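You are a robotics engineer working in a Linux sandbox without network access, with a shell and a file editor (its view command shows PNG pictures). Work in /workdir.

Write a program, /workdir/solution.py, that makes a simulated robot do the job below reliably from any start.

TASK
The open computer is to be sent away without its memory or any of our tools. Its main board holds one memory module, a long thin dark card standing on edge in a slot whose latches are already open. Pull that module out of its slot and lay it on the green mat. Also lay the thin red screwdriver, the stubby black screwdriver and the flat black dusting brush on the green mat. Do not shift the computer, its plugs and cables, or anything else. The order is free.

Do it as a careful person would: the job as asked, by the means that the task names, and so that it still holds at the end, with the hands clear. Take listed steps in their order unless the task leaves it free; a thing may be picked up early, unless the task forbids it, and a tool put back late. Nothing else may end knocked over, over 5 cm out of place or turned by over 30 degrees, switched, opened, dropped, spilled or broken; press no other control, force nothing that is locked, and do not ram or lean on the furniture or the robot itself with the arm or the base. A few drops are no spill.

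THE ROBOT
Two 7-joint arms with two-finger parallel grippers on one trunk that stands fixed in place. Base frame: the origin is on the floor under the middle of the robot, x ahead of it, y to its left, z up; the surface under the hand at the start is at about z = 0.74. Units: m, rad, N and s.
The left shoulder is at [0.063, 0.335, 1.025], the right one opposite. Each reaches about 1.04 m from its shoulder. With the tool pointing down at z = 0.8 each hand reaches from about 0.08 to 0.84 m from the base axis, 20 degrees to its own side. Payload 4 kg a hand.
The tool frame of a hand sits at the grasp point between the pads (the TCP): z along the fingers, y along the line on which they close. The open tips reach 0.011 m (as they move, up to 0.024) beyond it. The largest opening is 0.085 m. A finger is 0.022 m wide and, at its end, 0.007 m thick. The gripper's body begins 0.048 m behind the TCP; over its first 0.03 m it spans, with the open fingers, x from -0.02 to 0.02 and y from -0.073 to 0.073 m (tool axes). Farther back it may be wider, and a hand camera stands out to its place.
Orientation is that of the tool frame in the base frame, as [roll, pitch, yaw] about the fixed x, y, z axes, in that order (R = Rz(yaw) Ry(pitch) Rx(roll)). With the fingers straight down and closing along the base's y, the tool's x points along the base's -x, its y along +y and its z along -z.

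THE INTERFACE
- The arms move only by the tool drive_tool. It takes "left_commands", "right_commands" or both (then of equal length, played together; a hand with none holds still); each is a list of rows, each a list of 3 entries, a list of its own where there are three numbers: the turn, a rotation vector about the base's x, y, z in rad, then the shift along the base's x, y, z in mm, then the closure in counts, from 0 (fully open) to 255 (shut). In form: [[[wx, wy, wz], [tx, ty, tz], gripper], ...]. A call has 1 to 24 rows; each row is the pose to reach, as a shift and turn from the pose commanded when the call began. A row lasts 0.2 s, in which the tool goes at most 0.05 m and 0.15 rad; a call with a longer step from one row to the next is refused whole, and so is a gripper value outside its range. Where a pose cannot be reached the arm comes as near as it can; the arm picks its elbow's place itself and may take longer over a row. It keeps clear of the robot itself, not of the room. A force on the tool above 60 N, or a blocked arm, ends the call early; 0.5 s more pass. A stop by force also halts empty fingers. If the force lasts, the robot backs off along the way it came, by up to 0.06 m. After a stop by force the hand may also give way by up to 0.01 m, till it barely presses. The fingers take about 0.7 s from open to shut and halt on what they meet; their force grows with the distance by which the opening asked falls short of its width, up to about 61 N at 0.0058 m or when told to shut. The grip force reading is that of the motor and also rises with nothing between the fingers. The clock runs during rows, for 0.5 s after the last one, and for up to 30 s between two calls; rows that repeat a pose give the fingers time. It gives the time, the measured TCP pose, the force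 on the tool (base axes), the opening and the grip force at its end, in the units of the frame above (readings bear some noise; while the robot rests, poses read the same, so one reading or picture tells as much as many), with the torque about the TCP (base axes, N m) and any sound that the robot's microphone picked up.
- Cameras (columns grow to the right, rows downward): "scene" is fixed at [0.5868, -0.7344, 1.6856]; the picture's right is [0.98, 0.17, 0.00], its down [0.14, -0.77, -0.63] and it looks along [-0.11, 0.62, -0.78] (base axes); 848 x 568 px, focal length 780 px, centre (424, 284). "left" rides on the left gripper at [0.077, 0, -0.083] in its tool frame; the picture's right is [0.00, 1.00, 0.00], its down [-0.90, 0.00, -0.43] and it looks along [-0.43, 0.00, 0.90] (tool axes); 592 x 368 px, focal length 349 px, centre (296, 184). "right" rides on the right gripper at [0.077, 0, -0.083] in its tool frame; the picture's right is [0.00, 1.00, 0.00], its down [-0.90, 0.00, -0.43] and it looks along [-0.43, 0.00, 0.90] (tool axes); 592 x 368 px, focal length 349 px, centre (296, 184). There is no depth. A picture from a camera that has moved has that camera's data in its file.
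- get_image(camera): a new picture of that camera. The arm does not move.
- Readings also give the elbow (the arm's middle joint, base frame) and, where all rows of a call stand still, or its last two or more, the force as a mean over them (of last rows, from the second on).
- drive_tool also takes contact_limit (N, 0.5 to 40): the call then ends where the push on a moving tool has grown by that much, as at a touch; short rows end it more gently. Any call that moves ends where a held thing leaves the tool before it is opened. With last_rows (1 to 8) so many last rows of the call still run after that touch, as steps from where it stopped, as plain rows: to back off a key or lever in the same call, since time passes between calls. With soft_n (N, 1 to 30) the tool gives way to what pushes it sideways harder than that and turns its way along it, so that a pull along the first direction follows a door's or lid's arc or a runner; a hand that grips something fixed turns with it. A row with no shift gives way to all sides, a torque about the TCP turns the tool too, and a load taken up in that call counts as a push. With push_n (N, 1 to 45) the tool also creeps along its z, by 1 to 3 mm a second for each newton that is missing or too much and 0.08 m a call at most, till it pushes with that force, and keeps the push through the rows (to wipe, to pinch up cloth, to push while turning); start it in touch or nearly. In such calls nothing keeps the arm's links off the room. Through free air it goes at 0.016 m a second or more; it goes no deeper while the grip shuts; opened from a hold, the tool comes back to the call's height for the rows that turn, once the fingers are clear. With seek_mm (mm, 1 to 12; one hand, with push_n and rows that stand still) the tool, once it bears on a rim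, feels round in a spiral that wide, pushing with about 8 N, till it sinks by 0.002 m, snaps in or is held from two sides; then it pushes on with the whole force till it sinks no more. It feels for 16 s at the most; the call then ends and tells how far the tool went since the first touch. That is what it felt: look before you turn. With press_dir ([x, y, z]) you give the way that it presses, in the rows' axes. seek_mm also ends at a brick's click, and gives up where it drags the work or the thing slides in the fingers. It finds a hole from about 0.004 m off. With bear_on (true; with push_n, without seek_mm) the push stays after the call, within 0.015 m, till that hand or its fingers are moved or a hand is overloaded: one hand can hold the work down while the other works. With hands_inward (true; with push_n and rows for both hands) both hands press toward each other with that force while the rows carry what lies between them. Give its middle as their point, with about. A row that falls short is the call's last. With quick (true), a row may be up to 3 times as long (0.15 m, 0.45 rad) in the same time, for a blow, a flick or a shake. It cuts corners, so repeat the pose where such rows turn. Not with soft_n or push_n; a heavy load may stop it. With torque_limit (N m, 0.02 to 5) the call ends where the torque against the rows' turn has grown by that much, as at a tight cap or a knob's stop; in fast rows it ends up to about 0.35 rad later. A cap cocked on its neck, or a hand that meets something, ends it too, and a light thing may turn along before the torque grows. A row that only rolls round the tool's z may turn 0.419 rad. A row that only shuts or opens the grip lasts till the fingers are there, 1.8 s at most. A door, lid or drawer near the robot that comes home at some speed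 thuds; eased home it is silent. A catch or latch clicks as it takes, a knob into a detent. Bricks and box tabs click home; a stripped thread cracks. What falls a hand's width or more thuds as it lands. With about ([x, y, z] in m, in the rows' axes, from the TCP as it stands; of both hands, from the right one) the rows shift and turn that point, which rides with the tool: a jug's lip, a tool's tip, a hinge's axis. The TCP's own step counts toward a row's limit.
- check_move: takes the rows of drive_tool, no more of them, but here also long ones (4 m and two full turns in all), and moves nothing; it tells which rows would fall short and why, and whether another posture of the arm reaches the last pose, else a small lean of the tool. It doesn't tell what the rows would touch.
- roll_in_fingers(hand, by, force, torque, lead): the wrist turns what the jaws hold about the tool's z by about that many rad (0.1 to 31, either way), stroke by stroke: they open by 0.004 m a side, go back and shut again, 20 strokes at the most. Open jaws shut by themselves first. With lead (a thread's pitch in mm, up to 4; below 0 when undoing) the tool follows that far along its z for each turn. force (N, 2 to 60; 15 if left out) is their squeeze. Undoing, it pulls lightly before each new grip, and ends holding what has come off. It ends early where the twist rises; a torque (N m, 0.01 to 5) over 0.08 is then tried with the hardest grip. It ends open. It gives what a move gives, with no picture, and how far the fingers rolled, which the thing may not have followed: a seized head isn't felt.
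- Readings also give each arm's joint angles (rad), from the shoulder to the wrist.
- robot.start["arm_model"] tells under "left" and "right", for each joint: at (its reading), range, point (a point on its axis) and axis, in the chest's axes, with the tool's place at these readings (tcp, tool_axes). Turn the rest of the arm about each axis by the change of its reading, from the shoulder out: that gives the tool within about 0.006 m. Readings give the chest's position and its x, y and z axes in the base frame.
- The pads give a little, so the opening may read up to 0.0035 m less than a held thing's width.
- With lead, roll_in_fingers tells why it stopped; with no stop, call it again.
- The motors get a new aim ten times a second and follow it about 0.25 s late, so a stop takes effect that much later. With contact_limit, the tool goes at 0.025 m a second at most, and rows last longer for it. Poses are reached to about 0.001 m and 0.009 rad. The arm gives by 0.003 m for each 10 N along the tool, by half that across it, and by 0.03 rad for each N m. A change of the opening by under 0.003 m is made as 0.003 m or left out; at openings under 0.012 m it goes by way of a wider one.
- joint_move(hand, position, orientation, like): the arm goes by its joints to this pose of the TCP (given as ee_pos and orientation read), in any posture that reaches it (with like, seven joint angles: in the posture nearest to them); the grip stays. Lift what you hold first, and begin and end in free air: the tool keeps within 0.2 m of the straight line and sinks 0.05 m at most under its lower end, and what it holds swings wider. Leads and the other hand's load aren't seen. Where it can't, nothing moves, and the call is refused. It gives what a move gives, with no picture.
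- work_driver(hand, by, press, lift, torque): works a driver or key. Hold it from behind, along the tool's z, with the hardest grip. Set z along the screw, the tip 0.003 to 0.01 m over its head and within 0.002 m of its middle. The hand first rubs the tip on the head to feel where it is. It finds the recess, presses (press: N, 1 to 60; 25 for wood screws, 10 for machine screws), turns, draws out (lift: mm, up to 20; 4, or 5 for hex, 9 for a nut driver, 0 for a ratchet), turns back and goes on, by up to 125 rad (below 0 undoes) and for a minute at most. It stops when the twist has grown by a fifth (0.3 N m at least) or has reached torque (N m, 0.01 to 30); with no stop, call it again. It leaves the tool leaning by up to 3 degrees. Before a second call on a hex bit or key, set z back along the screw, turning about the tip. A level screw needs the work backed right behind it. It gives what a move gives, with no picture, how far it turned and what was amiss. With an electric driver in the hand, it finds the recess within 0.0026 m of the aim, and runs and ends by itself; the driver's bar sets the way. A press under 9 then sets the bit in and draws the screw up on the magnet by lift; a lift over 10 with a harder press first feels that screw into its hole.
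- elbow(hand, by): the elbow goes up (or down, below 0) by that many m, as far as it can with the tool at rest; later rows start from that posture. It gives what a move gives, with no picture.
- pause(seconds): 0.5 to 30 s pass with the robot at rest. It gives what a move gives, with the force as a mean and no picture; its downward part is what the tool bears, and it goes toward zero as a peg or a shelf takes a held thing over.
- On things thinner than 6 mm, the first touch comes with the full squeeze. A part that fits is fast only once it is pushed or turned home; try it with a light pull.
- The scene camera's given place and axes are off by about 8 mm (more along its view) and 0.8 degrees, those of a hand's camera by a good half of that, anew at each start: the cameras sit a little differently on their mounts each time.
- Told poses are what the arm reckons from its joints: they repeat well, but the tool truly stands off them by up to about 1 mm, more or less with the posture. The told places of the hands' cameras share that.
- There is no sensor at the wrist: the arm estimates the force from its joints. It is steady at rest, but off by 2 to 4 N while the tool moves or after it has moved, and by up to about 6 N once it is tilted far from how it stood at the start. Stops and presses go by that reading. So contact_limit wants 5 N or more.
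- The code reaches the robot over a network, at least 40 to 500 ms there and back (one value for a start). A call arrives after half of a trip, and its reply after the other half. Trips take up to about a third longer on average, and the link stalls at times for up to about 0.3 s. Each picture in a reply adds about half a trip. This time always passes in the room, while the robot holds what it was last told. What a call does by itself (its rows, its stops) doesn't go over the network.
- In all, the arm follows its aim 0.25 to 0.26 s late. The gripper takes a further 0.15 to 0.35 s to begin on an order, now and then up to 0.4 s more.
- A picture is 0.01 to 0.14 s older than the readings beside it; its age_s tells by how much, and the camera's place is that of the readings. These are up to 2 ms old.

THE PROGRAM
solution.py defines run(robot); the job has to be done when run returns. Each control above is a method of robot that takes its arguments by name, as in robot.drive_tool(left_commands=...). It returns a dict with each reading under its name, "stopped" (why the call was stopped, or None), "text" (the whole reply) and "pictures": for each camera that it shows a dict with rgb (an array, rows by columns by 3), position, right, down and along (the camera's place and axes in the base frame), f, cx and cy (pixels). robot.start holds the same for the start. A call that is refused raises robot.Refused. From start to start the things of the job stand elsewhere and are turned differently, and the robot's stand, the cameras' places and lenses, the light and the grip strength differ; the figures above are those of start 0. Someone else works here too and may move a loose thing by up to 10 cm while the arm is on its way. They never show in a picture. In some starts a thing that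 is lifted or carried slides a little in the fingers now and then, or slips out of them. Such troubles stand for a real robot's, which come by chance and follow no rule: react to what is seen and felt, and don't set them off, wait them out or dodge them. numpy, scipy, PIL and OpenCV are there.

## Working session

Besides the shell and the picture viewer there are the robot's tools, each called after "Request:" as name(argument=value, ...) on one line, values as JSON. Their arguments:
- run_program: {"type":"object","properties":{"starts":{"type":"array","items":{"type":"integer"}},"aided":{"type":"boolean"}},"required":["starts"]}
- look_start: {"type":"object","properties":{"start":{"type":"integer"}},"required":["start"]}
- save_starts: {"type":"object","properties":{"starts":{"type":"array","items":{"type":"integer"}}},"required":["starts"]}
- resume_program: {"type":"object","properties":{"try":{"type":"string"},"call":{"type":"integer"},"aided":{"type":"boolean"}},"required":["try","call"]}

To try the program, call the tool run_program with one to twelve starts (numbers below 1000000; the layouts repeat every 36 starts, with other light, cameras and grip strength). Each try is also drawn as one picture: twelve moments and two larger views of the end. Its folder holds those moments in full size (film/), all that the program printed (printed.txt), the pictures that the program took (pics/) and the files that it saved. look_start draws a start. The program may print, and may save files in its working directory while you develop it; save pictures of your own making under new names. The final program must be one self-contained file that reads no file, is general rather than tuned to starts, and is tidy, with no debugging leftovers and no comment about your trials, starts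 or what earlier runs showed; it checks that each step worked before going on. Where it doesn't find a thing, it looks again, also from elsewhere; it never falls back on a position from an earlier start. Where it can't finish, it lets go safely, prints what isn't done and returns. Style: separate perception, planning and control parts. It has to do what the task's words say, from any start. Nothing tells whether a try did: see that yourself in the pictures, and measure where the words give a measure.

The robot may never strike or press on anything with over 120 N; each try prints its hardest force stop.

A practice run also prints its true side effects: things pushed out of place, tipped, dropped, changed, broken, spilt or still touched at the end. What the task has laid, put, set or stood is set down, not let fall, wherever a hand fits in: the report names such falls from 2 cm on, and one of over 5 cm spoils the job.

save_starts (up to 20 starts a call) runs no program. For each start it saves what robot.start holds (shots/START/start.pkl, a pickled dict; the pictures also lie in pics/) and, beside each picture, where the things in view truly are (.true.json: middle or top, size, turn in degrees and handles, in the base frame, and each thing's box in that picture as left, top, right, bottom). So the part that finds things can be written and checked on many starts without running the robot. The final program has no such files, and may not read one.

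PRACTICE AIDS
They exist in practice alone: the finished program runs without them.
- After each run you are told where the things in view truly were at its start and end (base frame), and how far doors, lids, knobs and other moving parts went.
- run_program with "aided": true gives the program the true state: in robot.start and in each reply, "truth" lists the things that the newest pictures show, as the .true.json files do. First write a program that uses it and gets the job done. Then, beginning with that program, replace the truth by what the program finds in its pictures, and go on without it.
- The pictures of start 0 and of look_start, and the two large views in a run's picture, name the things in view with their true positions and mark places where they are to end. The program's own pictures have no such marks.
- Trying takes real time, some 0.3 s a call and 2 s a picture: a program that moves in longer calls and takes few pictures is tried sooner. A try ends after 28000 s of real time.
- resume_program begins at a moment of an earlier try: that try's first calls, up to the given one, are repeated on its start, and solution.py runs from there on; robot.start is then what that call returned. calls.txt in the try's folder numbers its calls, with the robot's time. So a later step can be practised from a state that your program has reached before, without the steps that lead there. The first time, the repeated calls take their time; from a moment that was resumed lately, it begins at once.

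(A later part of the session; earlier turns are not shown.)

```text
truly, at the start (base frame, m): four gigabyte memory module middle [0.461, -0.164, 0.773], turned 0.0 degrees; green antistatic mat top [0.66, 0.27, 0.742], turned 0.0 degrees; small red screwdriver middle [0.395, -0.158, 0.807], turned 0.0 degrees; dusting brush middle [0.616, -0.056, 0.907], turned 95.0 degrees; stubby screwdriver middle [0.407, -0.017, 0.911], turned 5.0 degrees; yellow disk power wires middle [0.507, -0.258, 0.821]; red disk power wires middle [0.51, -0.258, 0.816]; wrapped sata cable middle [0.504, -0.274, 0.816]; yellow and orange power wires middle [0.495, -0.142, 0.81]; yellow and red power wires middle [0.494, -0.149, 0.808]; data plug at the disk middle [0.521, -0.309, 0.826], turned -176.0 degrees; grey and black power wires middle [0.494, -0.156, 0.807]; red power wires middle [0.494, -0.163, 0.806]; red and black power wires middle [0.495, -0.17, 0.804]; red and black power wires middle [0.495, -0.176, 0.803]; yellow and black power wires middle [0.495, -0.145, 0.808]
truly, at the end (base frame, m): four gigabyte memory module middle [0.504, 0.176, 0.757], turned 22.0 degrees; green antistatic mat top [0.66, 0.27, 0.742], turned 0.0 degrees; small red screwdriver middle [0.358, 0.109, 0.745], turned 97.0 degrees; dusting brush middle [0.615, -0.055, 0.907], turned 95.0 degrees; stubby screwdriver middle [0.379, -0.034, 0.911], turned 5.0 degrees; yellow and orange power wires middle [0.495, -0.142, 0.81]; yellow and black power wires middle [0.495, -0.145, 0.808]; yellow and red power wires middle [0.494, -0.149, 0.808]; black and brown power wires middle [0.494, -0.152, 0.806]; computer middle [0.499, -0.163, 0.823], turned 0.0 degrees; grey and black power wires middle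 [0.494, -0.156, 0.807]; purple and black power wires middle [0.494, -0.159, 0.805]; red power wires middle [0.494, -0.163, 0.806]; power supply fan middle [0.375, -0.052, 0.822], turned to 0.0 degrees (shut 0.0, open 360.0); red and black power wires middle [0.495, -0.17, 0.804]; upper latch of the outer memory slot middle [0.461, -0.086, 0.768], turned to 28.0 degrees (shut 0.0, open 28.0)
truly, parts that move: power supply fan turns from 0 (shut) to 360 (open) degrees: -0 at the start, -0 to -0 on the way, 0 at the end; upper rear twist pin of the cooler turns from 0 (shut) to 90 (open) degrees: 0 at the start, 0 to 0 on the way, 0 at the end; upper latch of the inner memory slot turns from 0 (shut) to 28 (open) degrees: 28 at the start, 28 to 28 on the way, 28 at the end; upper latch of the outer memory slot turns from 0 (shut) to 28 (open) degrees: 28 at the start, 28 to 28 on the way, 28 at the end; lower rear twist pin of the cooler turns from 0 (shut) to 90 (open) degrees: 0 at the start, 0 to 0 on the way, 0 at the end; lower front twist pin of the cooler turns from 0 (shut) to 90 (open) degrees: 0 at the start, 0 to 0 on the way, 0 at the end; cooler fan turns from 0 (shut) to 360 (open) degrees: -0 at the start, -0.5 to -0 on the way, -0.5 at the end; lower latch of the inner memory slot turns from 0 (shut) to 28 (open) degrees: 28 at the start, 28 to 28 on the way, 28 at the end

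start 49: the program ran to its end; ended at 637 s after 325 calls; force stops 0; side effects: stubby screwdriver on the floor; red screwdriver was dropped, not set down; stubby screwdriver was dropped, not set down; memory was dropped, not set down; stubby screwdriver doesn't lie flat; four gigabyte memory module was let fall 8 cm into its place; picture: runs/008_start49/film.png
truly, at the start (base frame, m): four gigabyte memory module middle [0.511, -0.264, 0.773], turned 0.0 degrees; green antistatic mat top [0.71, 0.17, 0.742], turned 0.0 degrees; small red screwdriver middle [0.445, -0.258, 0.807], turned 0.0 degrees; dusting brush middle [0.68, -0.307, 0.907], turned 71.0 degrees; stubby screwdriver middle [0.411, -0.148, 0.911], turned -10.0 degrees; wrist strap clip middle [0.332, -0.385, 0.86], turned -180.0 degrees; power supply fan middle [0.425, -0.152, 0.822], turned to 0.0 degrees (shut 0.0, open 360.0); cooler fan middle [0.445, -0.275, 0.794], turned to -0.0 degrees (shut 0.0, open 360.0); lower rear twist pin of the cooler middle [0.408, -0.312, 0.785], turned to 0.0 degrees (shut 0.0, open 90.0); upper rear twist pin of the cooler middle [0.408, -0.238, 0.785], turned to 0.0 degrees (shut 0.0, open 90.0); fan lead middle [0.486, -0.258, 0.793]; power supply rocker switch middle [0.347, -0.124, 0.806], turned to -11.0 degrees (shut -11.0, open 11.0); processor cooler middle [0.445, -0.275, 0.78], turned 0.0 degrees; lower front twist pin of the cooler middle [0.482, -0.312, 0.785], turned to 0.0 degrees (shut 0.0, open 90.0); upper front twist pin of the cooler middle [0.482, -0.238, 0.785], turned to -0.0 degrees (shut 0.0, open 90.0); yellow disk power wires middle [0.557, -0.358, 0.821]
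truly, at the end (base frame, m): four gigabyte memory module middle [0.611, -0.085, 0.905], turned -90.0 degrees; green antistatic mat top [0.71, 0.17, 0.742], turned 0.0 degrees; small red screwdriver middle [0.561, 0.036, 0.747], turned -177.0 degrees; dusting brush middle [0.679, -0.307, 0.907], turned 72.0 degrees; computer middle [0.549, -0.263, 0.823], turned 0.0 degrees; yellow disk power wires middle [0.557, -0.358, 0.821]; red disk power wires middle [0.56, -0.358, 0.816]; yellow and orange power wires middle [0.545, -0.242, 0.81]; yellow and red power wires middle [0.544, -0.249, 0.808]; grey and black power wires middle [0.544, -0.256, 0.807]; red power wires middle [0.544, -0.263, 0.806]; red and black power wires middle [0.545, -0.27, 0.804]; yellow and black power wires middle [0.545, -0.245, 0.808]; red and black power wires middle [0.545, -0.276, 0.803]; black and brown power wires middle [0.544, -0.252, 0.806]; wrapped sata cable middle [0.554, -0.374, 0.816]
truly, parts that move: power supply fan turns from 0 (shut) to 360 (open) degrees: 0 at the start, 0 to 0 on the way, 0 at the end; cooler fan turns from 0 (shut) to 360 (open) degrees: -0 at the start, -0.3 to -0 on the way, -0.3 at the end; lower rear twist pin of the cooler turns from 0 (shut) to 90 (open) degrees: 0 at the start, 0 to 0 on the way, 0 at the end; upper rear twist pin of the cooler turns from 0 (shut) to 90 (open) degrees: 0 at the start, 0 to 0 on the way, 0 at the end; power supply rocker switch turns from -11 (shut) to 11 (open) degrees: -11 at the start, -11 to -11 on the way, -11 at the end; lower front twist pin of the cooler turns from 0 (shut) to 90 (open) degrees: 0 at the start, 0 to 0 on the way, 0 at the end; upper front twist pin of the cooler turns from 0 (shut) to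 90 (open) degrees: -0 at the start, -0 to -0 on the way, -0 at the end; catch of the main power plug turns from 0 (shut) to 16 (open) degrees: -0 at the start, -0 to -0 on the way, -0 at the end

start 50: the program ran to its end; ended at 642 s after 368 calls; force stops 0; side effects: red screwdriver was dropped, not set down; stubby screwdriver was dropped, not set down; dust brush was dropped, not set down; four gigabyte memory module was let fall 3 cm into its place; small red screwdriver was let fall 26 cm into its place; dusting brush was let fall 8 cm into its place; picture: runs/008_start50/film.png
truly, at the start (base frame, m): four gigabyte memory module middle [0.461, -0.164, 0.773], turned 0.0 degrees; green antistatic mat top [0.66, 0.27, 0.742], turned 0.0 degrees; small red screwdriver middle [0.395, -0.158, 0.807], turned 0.0 degrees; dusting brush middle [0.629, -0.151, 0.907], turned -116.0 degrees; stubby screwdriver middle [0.346, -0.023, 0.911], turned 134.0 degrees; yellow disk power wires middle [0.507, -0.258, 0.821]; red disk power wires middle [0.51, -0.258, 0.816]; wrapped sata cable middle [0.504, -0.274, 0.816]; yellow and red power wires middle [0.494, -0.149, 0.808]; grey and black power wires middle [0.494, -0.156, 0.807]; yellow and orange power wires middle [0.495, -0.142, 0.81]; red power wires middle [0.494, -0.163, 0.806]; data plug at the disk middle [0.521, -0.309, 0.826], turned -176.0 degrees; cooler fan middle [0.395, -0.175, 0.794], turned to -0.0 degrees (shut 0.0, open 360.0); red and black power wires middle [0.495, -0.17, 0.804]; red and black power wires middle [0.495, -0.176, 0.803]
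truly, at the end (base frame, m): four gigabyte memory module middle [0.464, -0.164, 0.773], turned 0.0 degrees; green antistatic mat top [0.66, 0.27, 0.742], turned 0.0 degrees; dusting brush middle [0.623, -0.042, 0.908], turned -112.0 degrees; stubby screwdriver middle [0.581, 0.041, 0.758], turned -7.0 degrees; yellow and orange power wires middle [0.495, -0.142, 0.81]; yellow and black power wires middle [0.495, -0.145, 0.808]; yellow and red power wires middle [0.494, -0.149, 0.808]; black and brown power wires middle [0.494, -0.152, 0.806]; grey and black power wires middle [0.494, -0.156, 0.807]; computer middle [0.499, -0.163, 0.823], turned 0.0 degrees; purple and black power wires middle [0.494, -0.159, 0.805]; red power wires middle [0.494, -0.163, 0.806]; red and black power wires middle [0.495, -0.17, 0.804]; computer power button middle [0.698, -0.115, 0.823], slid to -0.0 (shut 0.0, open 0.002); red and black power wires middle [0.495, -0.176, 0.803]; orange power wires middle [0.495, -0.179, 0.801]
truly, parts that move: cooler fan turns from 0 (shut) to 360 (open) degrees: -0 at the start, -5.1 to -0 on the way, -5.1 at the end; computer power button slides from 0 (shut) to 2 (open) mm: -0 at the start, -0 to -0 on the way, -0 at the end; power supply fan turns from 0 (shut) to 360 (open) degrees: -0 at the start, -0 to -0 on the way, 0 at the end; upper rear twist pin of the cooler turns from 0 (shut) to 90 (open) degrees: 0 at the start, 0 to 0 on the way, 0 at the end; upper latch of the inner memory slot turns from 0 (shut) to 28 (open) degrees: 28 at the start, 28 to 28 on the way, 28 at the end; upper latch of the outer memory slot turns from 0 (shut) to 28 (open) degrees: 28 at the start, 28 to 28 on the way, 28 at the end; lower rear twist pin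 of the cooler turns from 0 (shut) to 90 (open) degrees: 0 at the start, 0 to 0 on the way, 0 at the end; lower front twist pin of the cooler turns from 0 (shut) to 90 (open) degrees: 0 at the start, 0 to 0 on the way, 0 at the end

start 51: the program ran to its end; ended at 600 s after 327 calls; force stops 0; side effects: stubby screwdriver on the floor; red screwdriver was dropped, not set down; memory was dropped, not set down; stubby screwdriver was dropped, not set down; dust brush was dropped, not set down; stubby screwdriver doesn't lie flat; picture: runs/008_start51/film.png
truly, at the start (base frame, m): four gigabyte memory module middle [0.461, -0.264, 0.773], turned 0.0 degrees; green antistatic mat top [0.66, 0.17, 0.742], turned 0.0 degrees; small red screwdriver middle [0.395, -0.258, 0.807], turned 0.0 degrees; dusting brush middle [0.642, -0.298, 0.907], turned -77.0 degrees; stubby screwdriver middle [0.38, -0.12, 0.911], turned 0.0 degrees; wrist strap clip middle [0.282, -0.385, 0.86], turned -180.0 degrees; power supply fan middle [0.375, -0.152, 0.822], turned to 0.0 degrees (shut 0.0, open 360.0); cooler fan middle [0.395, -0.275, 0.794], turned to -0.0 degrees (shut 0.0, open 360.0); lower rear twist pin of the cooler middle [0.358, -0.312, 0.785], turned to 0.0 degrees (shut 0.0, open 90.0); yellow disk power wires middle [0.507, -0.358, 0.821]; fan lead middle [0.436, -0.258, 0.793]; upper rear twist pin of the cooler middle [0.358, -0.238, 0.785], turned to 0.0 degrees (shut 0.0, open 90.0); yellow and orange power wires middle [0.495, -0.242, 0.81]; yellow and red power wires middle [0.494, -0.249, 0.808]; grey and black power wires middle [0.494, -0.256, 0.807]; red power wires middle [0.494, -0.263, 0.806]
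truly, at the end (base frame, m): four gigabyte memory module middle [0.453, -0.259, 0.764], turned 8.0 degrees; green antistatic mat top [0.66, 0.17, 0.742], turned 0.0 degrees; dusting brush middle [0.584, 0.096, 0.748], turned 106.0 degrees; eight gigabyte memory module middle [0.55, 0.05, 0.744], turned -167.0 degrees; new coin cell middle [0.6, -0.015, 0.744], turned 0.0 degrees; thumbscrew middle [0.645, -0.015, 0.751], turned 0.0 degrees; paste spreader middle [0.681, 0.045, 0.744], turned 10.0 degrees; thumbscrew middle [0.675, -0.015, 0.751], turned 0.0 degrees; lid of the paste pot middle [0.745, 0.042, 0.745], turned 0.0 degrees; pot of thermal paste middle [0.745, -0.01, 0.751], turned -90.0 degrees; yellow and orange power wires middle [0.495, -0.242, 0.81]; main power plug middle [0.487, -0.244, 0.767], turned 0.0 degrees; fan lead middle [0.436, -0.258, 0.793]; computer middle [0.499, -0.263, 0.823], turned 0.0 degrees; cooler fan middle [0.395, -0.275, 0.794], turned to -0.9 degrees (shut 0.0, open 360.0); processor cooler middle [0.395, -0.275, 0.78], turned 0.0 degrees
truly, parts that move: power supply fan turns from 0 (shut) to 360 (open) degrees: 0 at the start, 0 to 0 on the way, 0 at the end; cooler fan turns from 0 (shut) to 360 (open) degrees: -0 at the start, -0.9 to -0 on the way, -0.9 at the end; lower rear twist pin of the cooler turns from 0 (shut) to 90 (open) degrees: 0 at the start, 0 to 0 on the way, 0 at the end; upper rear twist pin of the cooler turns from 0 (shut) to 90 (open) degrees: 0 at the start, 0 to 0 on the way, 0 at the end; lower front twist pin of the cooler turns from 0 (shut) to 90 (open) degrees: 0 at the start, 0 to 0 on the way, 0 at the end; power supply rocker switch turns from -11 (shut) to 11 (open) degrees: -11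 at the start, -11 to -11 on the way, -11 at the end; catch of the main power plug turns from 0 (shut) to 16 (open) degrees: -0 at the start, -0 to -0 on the way, -0 at the end; upper latch of the outer memory slot turns from 0 (shut) to 28 (open) degrees: 28 at the start, 28 to 28 on the way, 28 at the end

start 52: the program ran to its end; ended at 651 s after 343 calls; force stops 0; side effects: red screwdriver was dropped, not set down; dust brush was dropped, not set down; stubby screwdriver was dropped, not set down; stubby screwdriver doesn't lie flat; small red screwdriver was let fall 24 cm into its place; dusting brush was let fall 10 cm into its place; picture: runs/008_start52/film.png
truly, at the start (base frame, m): four gigabyte memory module middle [0.461, -0.214, 0.773], turned 0.0 degrees; green antistatic mat top [0.66, 0.22, 0.742], turned 0.0 degrees; small red screwdriver middle [0.395, -0.208, 0.807], turned 0.0 degrees; dusting brush middle [0.611, -0.172, 0.907], turned 98.0 degrees; stubby screwdriver middle [0.402, -0.077, 0.911], turned 158.0 degrees; wrist strap clip middle [0.282, -0.335, 0.86], turned -180.0 degrees; power supply fan middle [0.375, -0.102, 0.822], turned to -0.0 degrees (shut 0.0, open 360.0); power supply rocker switch middle [0.297, -0.074, 0.806], turned to -11.0 degrees (shut -11.0, open 11.0); yellow disk power wires middle [0.507, -0.308, 0.821]; wrapped sata cable middle [0.504, -0.324, 0.816]; cooler fan middle [0.395, -0.225, 0.794], turned to -0.0 degrees (shut 0.0, open 360.0); red disk power wires middle [0.51, -0.308, 0.816]; data plug at the disk middle [0.521, -0.359, 0.826], turned -176.0 degrees; lower rear twist pin of the cooler middle [0.358, -0.262, 0.785], turned to 0.0 degrees (shut 0.0, open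 90.0); fan lead middle [0.436, -0.208, 0.793]; grey and black power wires middle [0.494, -0.206, 0.807]
truly, at the end (base frame, m): four gigabyte memory module middle [0.468, -0.212, 0.768], turned 0.0 degrees; green antistatic mat top [0.66, 0.22, 0.742], turned 0.0 degrees; small red screwdriver middle [0.504, -0.076, 0.754], turned -59.0 degrees; dusting brush middle [0.636, -0.155, 0.907], turned 118.0 degrees; stubby screwdriver middle [0.558, -0.127, 0.765], turned -46.0 degrees; computer middle [0.499, -0.213, 0.823], turned 0.0 degrees; yellow and orange power wires middle [0.495, -0.192, 0.81]; yellow and black power wires middle [0.495, -0.195, 0.808]; yellow and red power wires middle [0.494, -0.199, 0.808]; black and brown power wires middle [0.494, -0.202, 0.806]; grey and black power wires middle [0.494, -0.206, 0.807]; purple and black power wires middle [0.494, -0.209, 0.805]; red power wires middle [0.494, -0.213, 0.806]; red and black power wires middle [0.495, -0.22, 0.804]; red and black power wires middle [0.495, -0.226, 0.803]; orange power wires middle [0.495, -0.229, 0.801]
truly, parts that move: power supply fan turns from 0 (shut) to 360 (open) degrees: -0 at the start, -0 to -0 on the way, 0 at the end; power supply rocker switch turns from -11 (shut) to 11 (open) degrees: -11 at the start, -11 to -11 on the way, -11 at the end; cooler fan turns from 0 (shut) to 360 (open) degrees: -0 at the start, -0 to 3.5 on the way, 3.5 at the end; lower rear twist pin of the cooler turns from 0 (shut) to 90 (open) degrees: 0 at the start, 0 to 0 on the way, 0 at the end; lower front twist pin of the cooler turns from 0 (shut) to 90 (open) degrees: 0 at the start, 0 to 0 on the way, 0 at the end; upper rear twist pin of the cooler turns from 0 (shut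) to 90 (open) degrees: 0 at the start, 0 to 0 on the way, 0 at the end; upper front twist pin of the cooler turns from 0 (shut) to 90 (open) degrees: -0 at the start, -0 to -0 on the way, -0 at the end; processor load plate and lever turns from 0 (shut) to 100 (open) degrees: -0 at the start, -0 to -0 on the way, -0 at the end

start 55: the program ran to its end; ended at 711 s after 350 calls; force stops 0; side effects: dust brush was dropped, not set down; stubby screwdriver was dropped, not set down; stubby screwdriver doesn't lie flat; four gigabyte memory module was let fall 3 cm into its place; dusting brush was let fall 23 cm into its place; stubby screwdriver was let fall 26 cm into its place; picture: runs/008_start55/film.png
truly, at the start (base frame, m): four gigabyte memory module middle [0.461, -0.213, 0.773], turned 0.0 degrees; green antistatic mat top [0.66, 0.22, 0.742], turned 0.0 degrees; small red screwdriver middle [0.395, -0.208, 0.807], turned 0.0 degrees; dusting brush middle [0.636, -0.228, 0.909], turned -57.0 degrees; stubby screwdriver middle [0.403, -0.101, 0.911], turned 6.0 degrees; power supply fan middle [0.375, -0.102, 0.822], turned to -0.0 degrees (shut 0.0, open 360.0); yellow disk power wires middle [0.507, -0.308, 0.821]; yellow and orange power wires middle [0.495, -0.192, 0.81]; yellow and red power wires middle [0.494, -0.199, 0.808]; cooler fan middle [0.395, -0.225, 0.794], turned to -0.0 degrees (shut 0.0, open 360.0); grey and black power wires middle [0.494, -0.206, 0.807]; yellow and black power wires middle [0.495, -0.195, 0.808]; red power wires middle [0.494, -0.213, 0.806]; black and brown power wires middle [0.494, -0.202, 0.806]; red and black power wires middle [0.495, -0.22, 0.804]; purple and black power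 wires middle [0.494, -0.209, 0.805]
truly, at the end (base frame, m): four gigabyte memory module middle [0.464, -0.214, 0.773], turned 0.0 degrees; green antistatic mat top [0.66, 0.22, 0.742], turned 0.0 degrees; small red screwdriver middle [0.358, -0.206, 0.806], turned -1.0 degrees; dusting brush middle [0.569, 0.093, 0.749], turned 96.0 degrees; stubby screwdriver middle [0.354, 0.012, 0.753], turned -125.0 degrees; eight gigabyte memory module middle [0.55, 0.1, 0.744], turned -177.0 degrees; new coin cell middle [0.6, 0.035, 0.744], turned 0.0 degrees; power supply fan middle [0.375, -0.102, 0.822], turned to 0.0 degrees (shut 0.0, open 360.0); thumbscrew middle [0.645, 0.035, 0.751], turned 0.0 degrees; paste spreader middle [0.681, 0.095, 0.744], turned 10.0 degrees; thumbscrew middle [0.675, 0.035, 0.751], turned 0.0 degrees; processor power lead middle [0.406, -0.137, 0.784]; upper latch of the outer memory slot middle [0.461, -0.136, 0.768], turned to 28.0 degrees (shut 0.0, open 28.0); upper latch of the inner memory slot middle [0.451, -0.136, 0.768], turned to 28.0 degrees (shut 0.0, open 28.0); fan plug middle [0.434, -0.146, 0.766], turned 0.0 degrees; yellow and orange power wires middle [0.495, -0.192, 0.81]
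truly, parts that move: power supply fan turns from 0 (shut) to 360 (open) degrees: -0 at the start, -0 to -0 on the way, 0 at the end; cooler fan turns from 0 (shut) to 360 (open) degrees: -0 at the start, -1.3 to 3.3 on the way, 3.3 at the end; lower rear twist pin of the cooler turns from 0 (shut) to 90 (open) degrees: 0 at the start, 0 to 0 on the way, 0 at the end; upper latch of the inner memory slot turns from 0 (shut) to 28 (open) degrees: 28 at the start, 28 to 28 on the way, 28 at the end; lower front twist pin of the cooler turns from 0 (shut) to 90 (open) degrees: 0 at the start, 0 to 0 on the way, 0 at the end; computer power button slides from 0 (shut) to 2 (open) mm: -0 at the start, -0 to -0 on the way, -0 at the end; upper rear twist pin of the cooler turns from 0 (shut) to 90 (open) degrees: 0 at the start, 0 to 0 on the way, 0 at the end; upper front twist pin of the cooler turns from 0 (shut) to 90 (open) degrees: -0 at the start, -0 to -0 on the way, -0 at the end
```

```bash
cd /workdir; ls; wc -l src/*.py dev/*; cat src/00_head.py src/10_camera.py
```

```text
all.py
dev
pics
runs
shots
solution.py
src
start0
     143 src/00_head.py
     156 src/10_camera.py
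     106 src/20_maps.py
     214 src/30_find.py
     215 src/40_plan.py
     110 src/50_arm.py
     206 src/60_job.py
   11759 dev/a.png
      77 dev/aided.py
   15065 dev/b.png
      36 dev/ba.py
      37 dev/base.py
   14111 dev/c.png
      22 dev/cov.py
      44 dev/data.py
      39 dev/drop.py
      16 dev/f1.py
       7 dev/f2.py
       7 dev/f3.py
      12 dev/f4.py
      16 dev/hand.py
      21 dev/kin.py
       3 dev/lg
       2 dev/ll
       8 dev/mont.py
       7 dev/o0
       6 dev/o1
       8 dev/show.py
      56 dev/spy.py
      15 dev/summ.py
      15 dev/t1.py
      14 dev/t2.py
       8 dev/v1.py
      14 dev/v2.py
       9 dev/v3.py
       9 dev/v4.py
       7 dev/v5.py
      15 dev/v6.py
       9 dev/v7.py
   42624 total
"""Take the memory module and three tools out of an open computer and lay them on the green mat.

Perception calibrates the hand cameras, maps the bench by stereo and fits the things' shapes to the
pictures.  Planning picks an arm, a grasp and a free place on the mat.  Control carries that out with
guarded moves and checks each step.  Units are m, rad and N, in the robot's base frame.
"""
import itertools
from collections import namedtuple
from contextlib import suppress

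import cv2
import numpy as np
from numpy.linalg import norm
from scipy import fft, ndimage, optimize
from scipy.spatial.transform import Rotation

# ======================================================================
# Geometry of the robot and of the things
# ======================================================================

UP = np.array([0.0, 0.0, 1.0])
BENCH_Z, TOP_Z = 0.74, 0.945
BENCH_AREA = ((0.12, 1.05), (-0.66, 0.60))
UPPER_ARM, FOREARM, WRIST_TO_TCP = 0.421, 0.314, 0.3095
FULL_OPENING = 0.085
CAMERA_AT = np.array([0.077, 0.0, -0.083])
CAMERA_AXES = np.column_stack([(0, 1, 0), (-0.9028, 0, -0.43), (-0.43, 0, 0.9028)])
HAND_BOXES = [((-0.040, 0.040), (-0.045, 0.045), (-0.300, -0.078)),
              ((-0.066, -0.040), (-0.022, 0.022), (-0.125, -0.072)),
              ((0.040, 0.106), (-0.022, 0.022), (-0.120, -0.070)),
              ((0.040, 0.104), (-0.048, 0.048), (-0.170, -0.120))]


def unit(vectors):
    return vectors / np.maximum(norm(vectors, axis=-1, keepdims=True), 1e-12)


def turn(vector):
    return Rotation.from_rotvec(np.array(vector, float)).as_matrix()


def wrap(angle):
    return (angle + np.pi) % (2 * np.pi) - np.pi


def bearing(vector):
    return np.arctan2(vector[..., 1], vector[..., 0])


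def level(heading):
    return np.array([np.cos(heading), np.sin(heading), 0.0])


class Pose(namedtuple("Pose", "position axes")):
    """A frame.  A thing's axes run along it, across its width and through its thickness."""

    def out(self, points):
        return self.position + points @ self.axes.T

    def into(self, points):
        return (points - self.position) @ self.axes

    def shifted(self, by):
        return Pose(self.position + by, self.axes)

    def at_height(self, z):
        return self.shifted((z - self.position[2]) * UP)


def hand_axes(heading, pitch=0.0, roll=0.0):
    """Tool axes: fingers down and the camera towards the heading, then rolled about x and pitched about y."""
    return turn(heading * UP) @ np.diag([1.0, -1.0, -1.0]) @ turn((roll, 0, 0)) @ turn((0, pitch, 0))


def tip_reach(opening):
    """How far the fingertips stand out beyond the grasp point at this opening."""
    return np.sqrt(0.0572 ** 2 - (opening / 2 - 0.0055) ** 2) - 0.0328


def finger_boxes(opening):
    """Both fingers with their links, as (x, y, z) ranges in the tool frame."""
    half, tip = opening / 2, tip_reach(opening)
    one = [((-0.011, 0.011), (half, half + 0.007), (tip - 0.038, tip)),
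           ((-0.009, 0.009), (half, half + 0.013), (tip - 0.038, tip - 0.005)),
           ((-0.018, 0.018), (half, half + 0.024), (tip - 0.055, tip - 0.038)),
           ((-0.019, 0.019), (half, half + 0.036), (tip - 0.065, tip - 0.046)),
           ((-0.020, 0.020), (half, min(half + 0.052, 0.073)), (tip - 0.075, tip - 0.058)),
           ((-0.020, 0.020), (0.0, 0.073), (-0.080, -0.048))]
    return one + [(x, (-y[1], -y[0]), z) for x, y, z in one]


class Shape:
    """A long thing, in mm: its half width along its length, and where and how wide it is gripped.

    The patches are the stretches of it that look darker than their surroundings when the colour
    channels are mixed by the tint.
    """

    def __init__(self, name, profile, thickness, grips, patches, tint=(-0.4, 1.2, 0.2)):
        self.name = name
        self.stations, self.half_widths = np.array(profile, float).T / 1000
        self.round = thickness is None
        self.thickness = 2 * self.half_widths.max() if self.round else thickness / 1000
        self.grips = np.array(grips, float) / 1000
        self.patches = np.array(patches, float) / 1000
        self.tint = np.array(tint, np.float32)

    def half_width(self, station):
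        return np.interp(station, self.stations, self.half_widths)

    def half_thickness(self, station):
        return self.half_width(station) if self.round else np.full_like(station, self.thickness / 2)

    def holds(self, points, margin):
        """Which points, given in the thing's frame, lie in it."""
        along, across, through = np.abs(points[:, 0]), np.abs(points[:, 1]), np.abs(points[:, 2])
        return ((along < self.stations[-1] + margin) & (across < self.half_width(points[:, 0]) + margin)
                & (through < self.half_thickness(points[:, 0]) + margin))

    def body(self, spacing=0.005):
        """Points that fill the thing, in its own frame."""
        along = np.arange(self.stations[0], self.stations[-1] + spacing / 2, spacing)
        shares = np.linspace(-1, 1, 3 + int(2 * self.half_widths.max() / spacing))
        return np.concatenate([np.column_stack([along, a * self.half_width(along), b * self.half_thickness(along)])
                               for a in shares for b in (-1, 1)])


STUBBY = Shape("stubby black screwdriver",
               [(-47, 4), (-45, 11), (-40, 16.4), (-36, 17.2), (-25, 17), (-15, 15.5), (-6, 12.3), (1, 13.6),
                (4.5, 11.5), (6, 6), (6.1, 3), (42, 2.7), (47, 1)],
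               None, [(-26, 35), (-32, 35), (-20, 35)], [(-47, 6), (33, 46)])
RED = Shape("thin red screwdriver",  # its handle looks alike from both ends, so either end may bear the shaft
            [(-69, 1.3), (-26.3, 1.5), (-26.2, 4.1), (-18, 5.5), (0, 6), (18, 5.5), (26.2, 4.1), (26.3, 1.5),
             (69, 1.3)],
            None, [(0, 12), (7, 12), (-7, 12), (14, 12), (-14, 12)], [(-26.2, 26.2)], tint=(-0.5, 0.5, 0.0))
BRUSH = Shape("dusting brush",
              [(-77, 4.5), (-12, 6.2), (15.5, 13.2), (18.9, 12), (19.1, 14.5), (77, 14.8)],
              8, [(30, 30), (4, 22), (-26, 12), (-42, 12)], [(-77, 18.9), (43, 72.5)])
MODULE = Shape("memory module", [(-66.5, 15), (66.5, 15)],
               3.2, [(offset, 30) for offset in (0, 6, -6, 12, -12, 18, -18, 24, -24, 30, -30, 40, -40)],
               [(-66.5, 66.5)])


# ======================================================================
# Perception: cameras and stereo
# ======================================================================

class View:
    """One picture with its camera's pose, corrected for how the camera sits on its mount."""

    def __init__(self, picture, opening, mount=np.zeros(6)):
        self.rgb = np.ascontiguousarray(picture["rgb"], dtype=np.uint8)
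        self.size = self.rgb.shape[1::-1]
        self.f = float(picture["f"])
        self.K = np.array([[self.f, 0, picture["cx"] - 0.5], [0, self.f, picture["cy"] - 0.5], [0, 0, 1]])
        self.told_position = np.array(picture["position"], float)
        told = np.column_stack([picture["right"], picture["down"], picture["along"]])
        self.told_axes = Rotation.from_matrix(told).as_matrix()
        self.opening = opening
        self.tone = cv2.GaussianBlur((self.rgb.astype(np.float32) / 255) ** 0.6, (0, 0), 0.7)
        self.grey = self.tone.mean(axis=2)
        self.set_mount(mount)

    def set_mount(self, mount):
        self.position = self.told_position + self.told_axes @ mount[:3]
        self.axes = self.told_axes @ turn(mount[3:])
        self.clear = self._clear_of_fingers(mount)

    def _clear_of_fingers(self, mount):
        """Mask of the pixels that the hand's own fingers leave free."""
        mask = np.ones(self.grey.shape, np.uint8)
        origin, axes = CAMERA_AT + CAMERA_AXES @ mount[:3], CAMERA_AXES @ turn(mount[3:])
        margin = 0.002 if mount.any() else 0.008
        for box in finger_boxes(self.opening):
            corners = np.array(list(itertools.product(*[(lo - margin, hi + margin) for lo, hi in box])))
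            pixels = (corners - origin) @ axes @ self.K.T
            pixels = pixels[:, :2] / np.maximum(pixels[:, 2:], 0.01)
            cv2.fillConvexPoly(mask, cv2.convexHull(pixels.astype(np.int32)), 0)
        return mask

    def project(self, points):
        pixels = (points - self.position) @ (self.axes @ self.K.T)
        return pixels[..., :2] / np.maximum(pixels[..., 2:], 1e-3)

    def rays(self, pixels):
        pixels = np.asarray(pixels, float)
        ones = np.ones(pixels.shape[:-1] + (1,))
        return unit(np.concatenate([pixels, ones], axis=-1) @ (self.axes @ np.linalg.inv(self.K)).T)

    def at_height(self, pixels, z):
        """Where the rays through these pixels meet the height z."""
        rays = self.rays(pixels)
        return self.position + rays * ((z - self.position[2]) / np.minimum(rays[..., 2], -0.05))[..., None]

    def from_level(self, z):
        """Homography from (x, y) on the level z to pixels."""
        plane = np.column_stack([(1, 0, 0), (0, 1, 0), np.array([0, 0, z]) - self.position])
        return self.K @ self.axes.T @ plane

    def sees(self, points):
        return sample(self.clear, self.project(points), cv2.INTER_NEAREST) > 0


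def sample(image, pixels, mode=cv2.INTER_LINEAR):
    """The image's values at an array of pixel positions; zero outside it."""
    flat = np.clip(pixels, -9, 9000).astype(np.float32).reshape(-1, 2)
    padded = np.concatenate([flat, np.zeros((256 - len(flat) % 256, 2), np.float32)])
    values = cv2.remap(image, padded.reshape(-1, 256, 2), None, mode)
    return values.reshape((-1,) + image.shape[2:])[:len(flat)].reshape(pixels.shape[:-1] + image.shape[2:])


def match_features(views):
    """Feature matches between all pairs of views, as view numbers and rays in the cameras' own axes."""
    sift = cv2.SIFT_create(1500, contrastThreshold=0.015, enable_precise_upscale=True)
    found = []
    for view in views:
        keys, codes = sift.detectAndCompute((255 * view.grey).astype(np.uint8), view.clear)
        pixels = np.array([key.pt + (1,) for key in keys]).reshape(-1, 3)
        found.append((unit(pixels @ np.linalg.inv(view.K).T), codes))
    pairs, rays = [], []
    for i, j in itertools.combinations(range(len(views)), 2):
        if min(len(found[i][0]), len(found[j][0])) < 2:
            continue
        for best, second in cv2.BFMatcher().knnMatch(found[i][1], found[j][1], k=2):
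            if best.distance < 0.72 * second.distance:
                pairs.append((i, j))
                rays.append((found[i][0][best.queryIdx], found[j][0][best.trainIdx]))
    return np.array(pairs, int).reshape(-1, 2), np.array(rays).reshape(-1, 2, 3)


def calibrate_mount(views):
    """Shift and turn of a hand camera on its mount that make matched rays meet; None if unsure."""
    pairs, own_rays = match_features(views)
    positions = np.array([view.told_position for view in views])[pairs]
    axes = np.array([view.told_axes for view in views])[pairs]

    def misses(mount):
        origins = positions + axes @ mount[:3]
        rays = np.einsum("nkij,nkj->nki", axes, own_rays @ turn(mount[3:]).T)
        base = origins[:, 1] - origins[:, 0]
        spread = np.sqrt((np.cross(base[:, None], rays) ** 2).sum(axis=(1, 2))) + 1e-9
        return views[0].f * (base * np.cross(rays[:, 0], rays[:, 1])).sum(axis=1) / spread

    mount = np.zeros(6)
    for tolerance in (6.0, 2.0, 0.8, 0.4):
        good = np.abs(misses(mount)) < 4 * tolerance
        if good.sum() < 80:
            return None
        mount = optimize.least_squares(lambda m: np.concatenate([misses(m)[good], 30 * m]), mount,
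                                       loss="cauchy", f_scale=tolerance, x_scale=0.01).x
    return mount


def sweep_heights(view, others, levels):
    """For each pixel of a view, the height at which the other views look most like it (NaN if none)."""
    def mean(image):
        return cv2.blur(image, (7, 7))

    own_mean = mean(view.grey)
    own_spread = np.maximum(mean(view.grey ** 2) - own_mean ** 2, 0)
    likeness = np.zeros((len(levels),) + view.grey.shape, np.float32)
    for k, z in enumerate(levels):
        to_level = np.linalg.inv(view.from_level(z))
        count = np.zeros_like(view.grey)
        for other in others:
            warp = other.from_level(z) @ to_level
            grey = cv2.warpPerspective(other.grey, warp, view.size, flags=cv2.INTER_LINEAR | cv2.WARP_INVERSE_MAP)
            seen = cv2.warpPerspective(other.clear, warp, view.size, flags=cv2.INTER_NEAREST | cv2.WARP_INVERSE_MAP)
            seen = cv2.erode(seen, np.ones((7, 7), np.uint8))
            grey_mean = mean(grey)
            spread = np.maximum(mean(grey * grey) - grey_mean ** 2, 0)
            shared = mean(grey * view.grey) - grey_mean * own_mean
            likeness[k] += seen * np.maximum(2 * shared / (spread + own_spread + 4e-5), 0)
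            count += seen
        likeness[k] /= np.maximum(count, 2)
    best = np.clip(likeness.argmax(axis=0), 1, len(levels) - 2)
    below, peak, above = (np.take_along_axis(likeness, best[None] + k, 0)[0] for k in (-1, 0, 1))
    between = 0.5 * (above - below) / np.maximum(2 * peak - above - below, 1e-6)
    sure = (peak > 0.55) & (peak >= np.maximum(above, below)) & (view.clear > 0)
    return np.where(sure, levels[best] + between * (levels[1] - levels[0]), np.nan).astype(np.float32)


def stereo_cloud(views, low, high, step):
    """Points between two heights on which several views agree."""
    levels = np.arange(low, high, step)
    heights = []
    for view in views:
        others = sorted((v for v in views if v is not view), key=lambda v: norm(v.position - view.position))
        heights.append(sweep_heights(view, others[:3], levels))
    cloud = []
    for view, height in zip(views, heights):
        rows, columns = np.nonzero(np.isfinite(height))
        points = view.at_height(np.column_stack([columns, rows]), height[rows, columns])
        votes = sum(np.abs(sample(h, v.project(points), cv2.INTER_NEAREST) - points[:, 2]) < step
                    for v, h in zip(views, heights) if v is not view)
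        cloud.append(points[votes >= 2])
    return np.concatenate(cloud)
```

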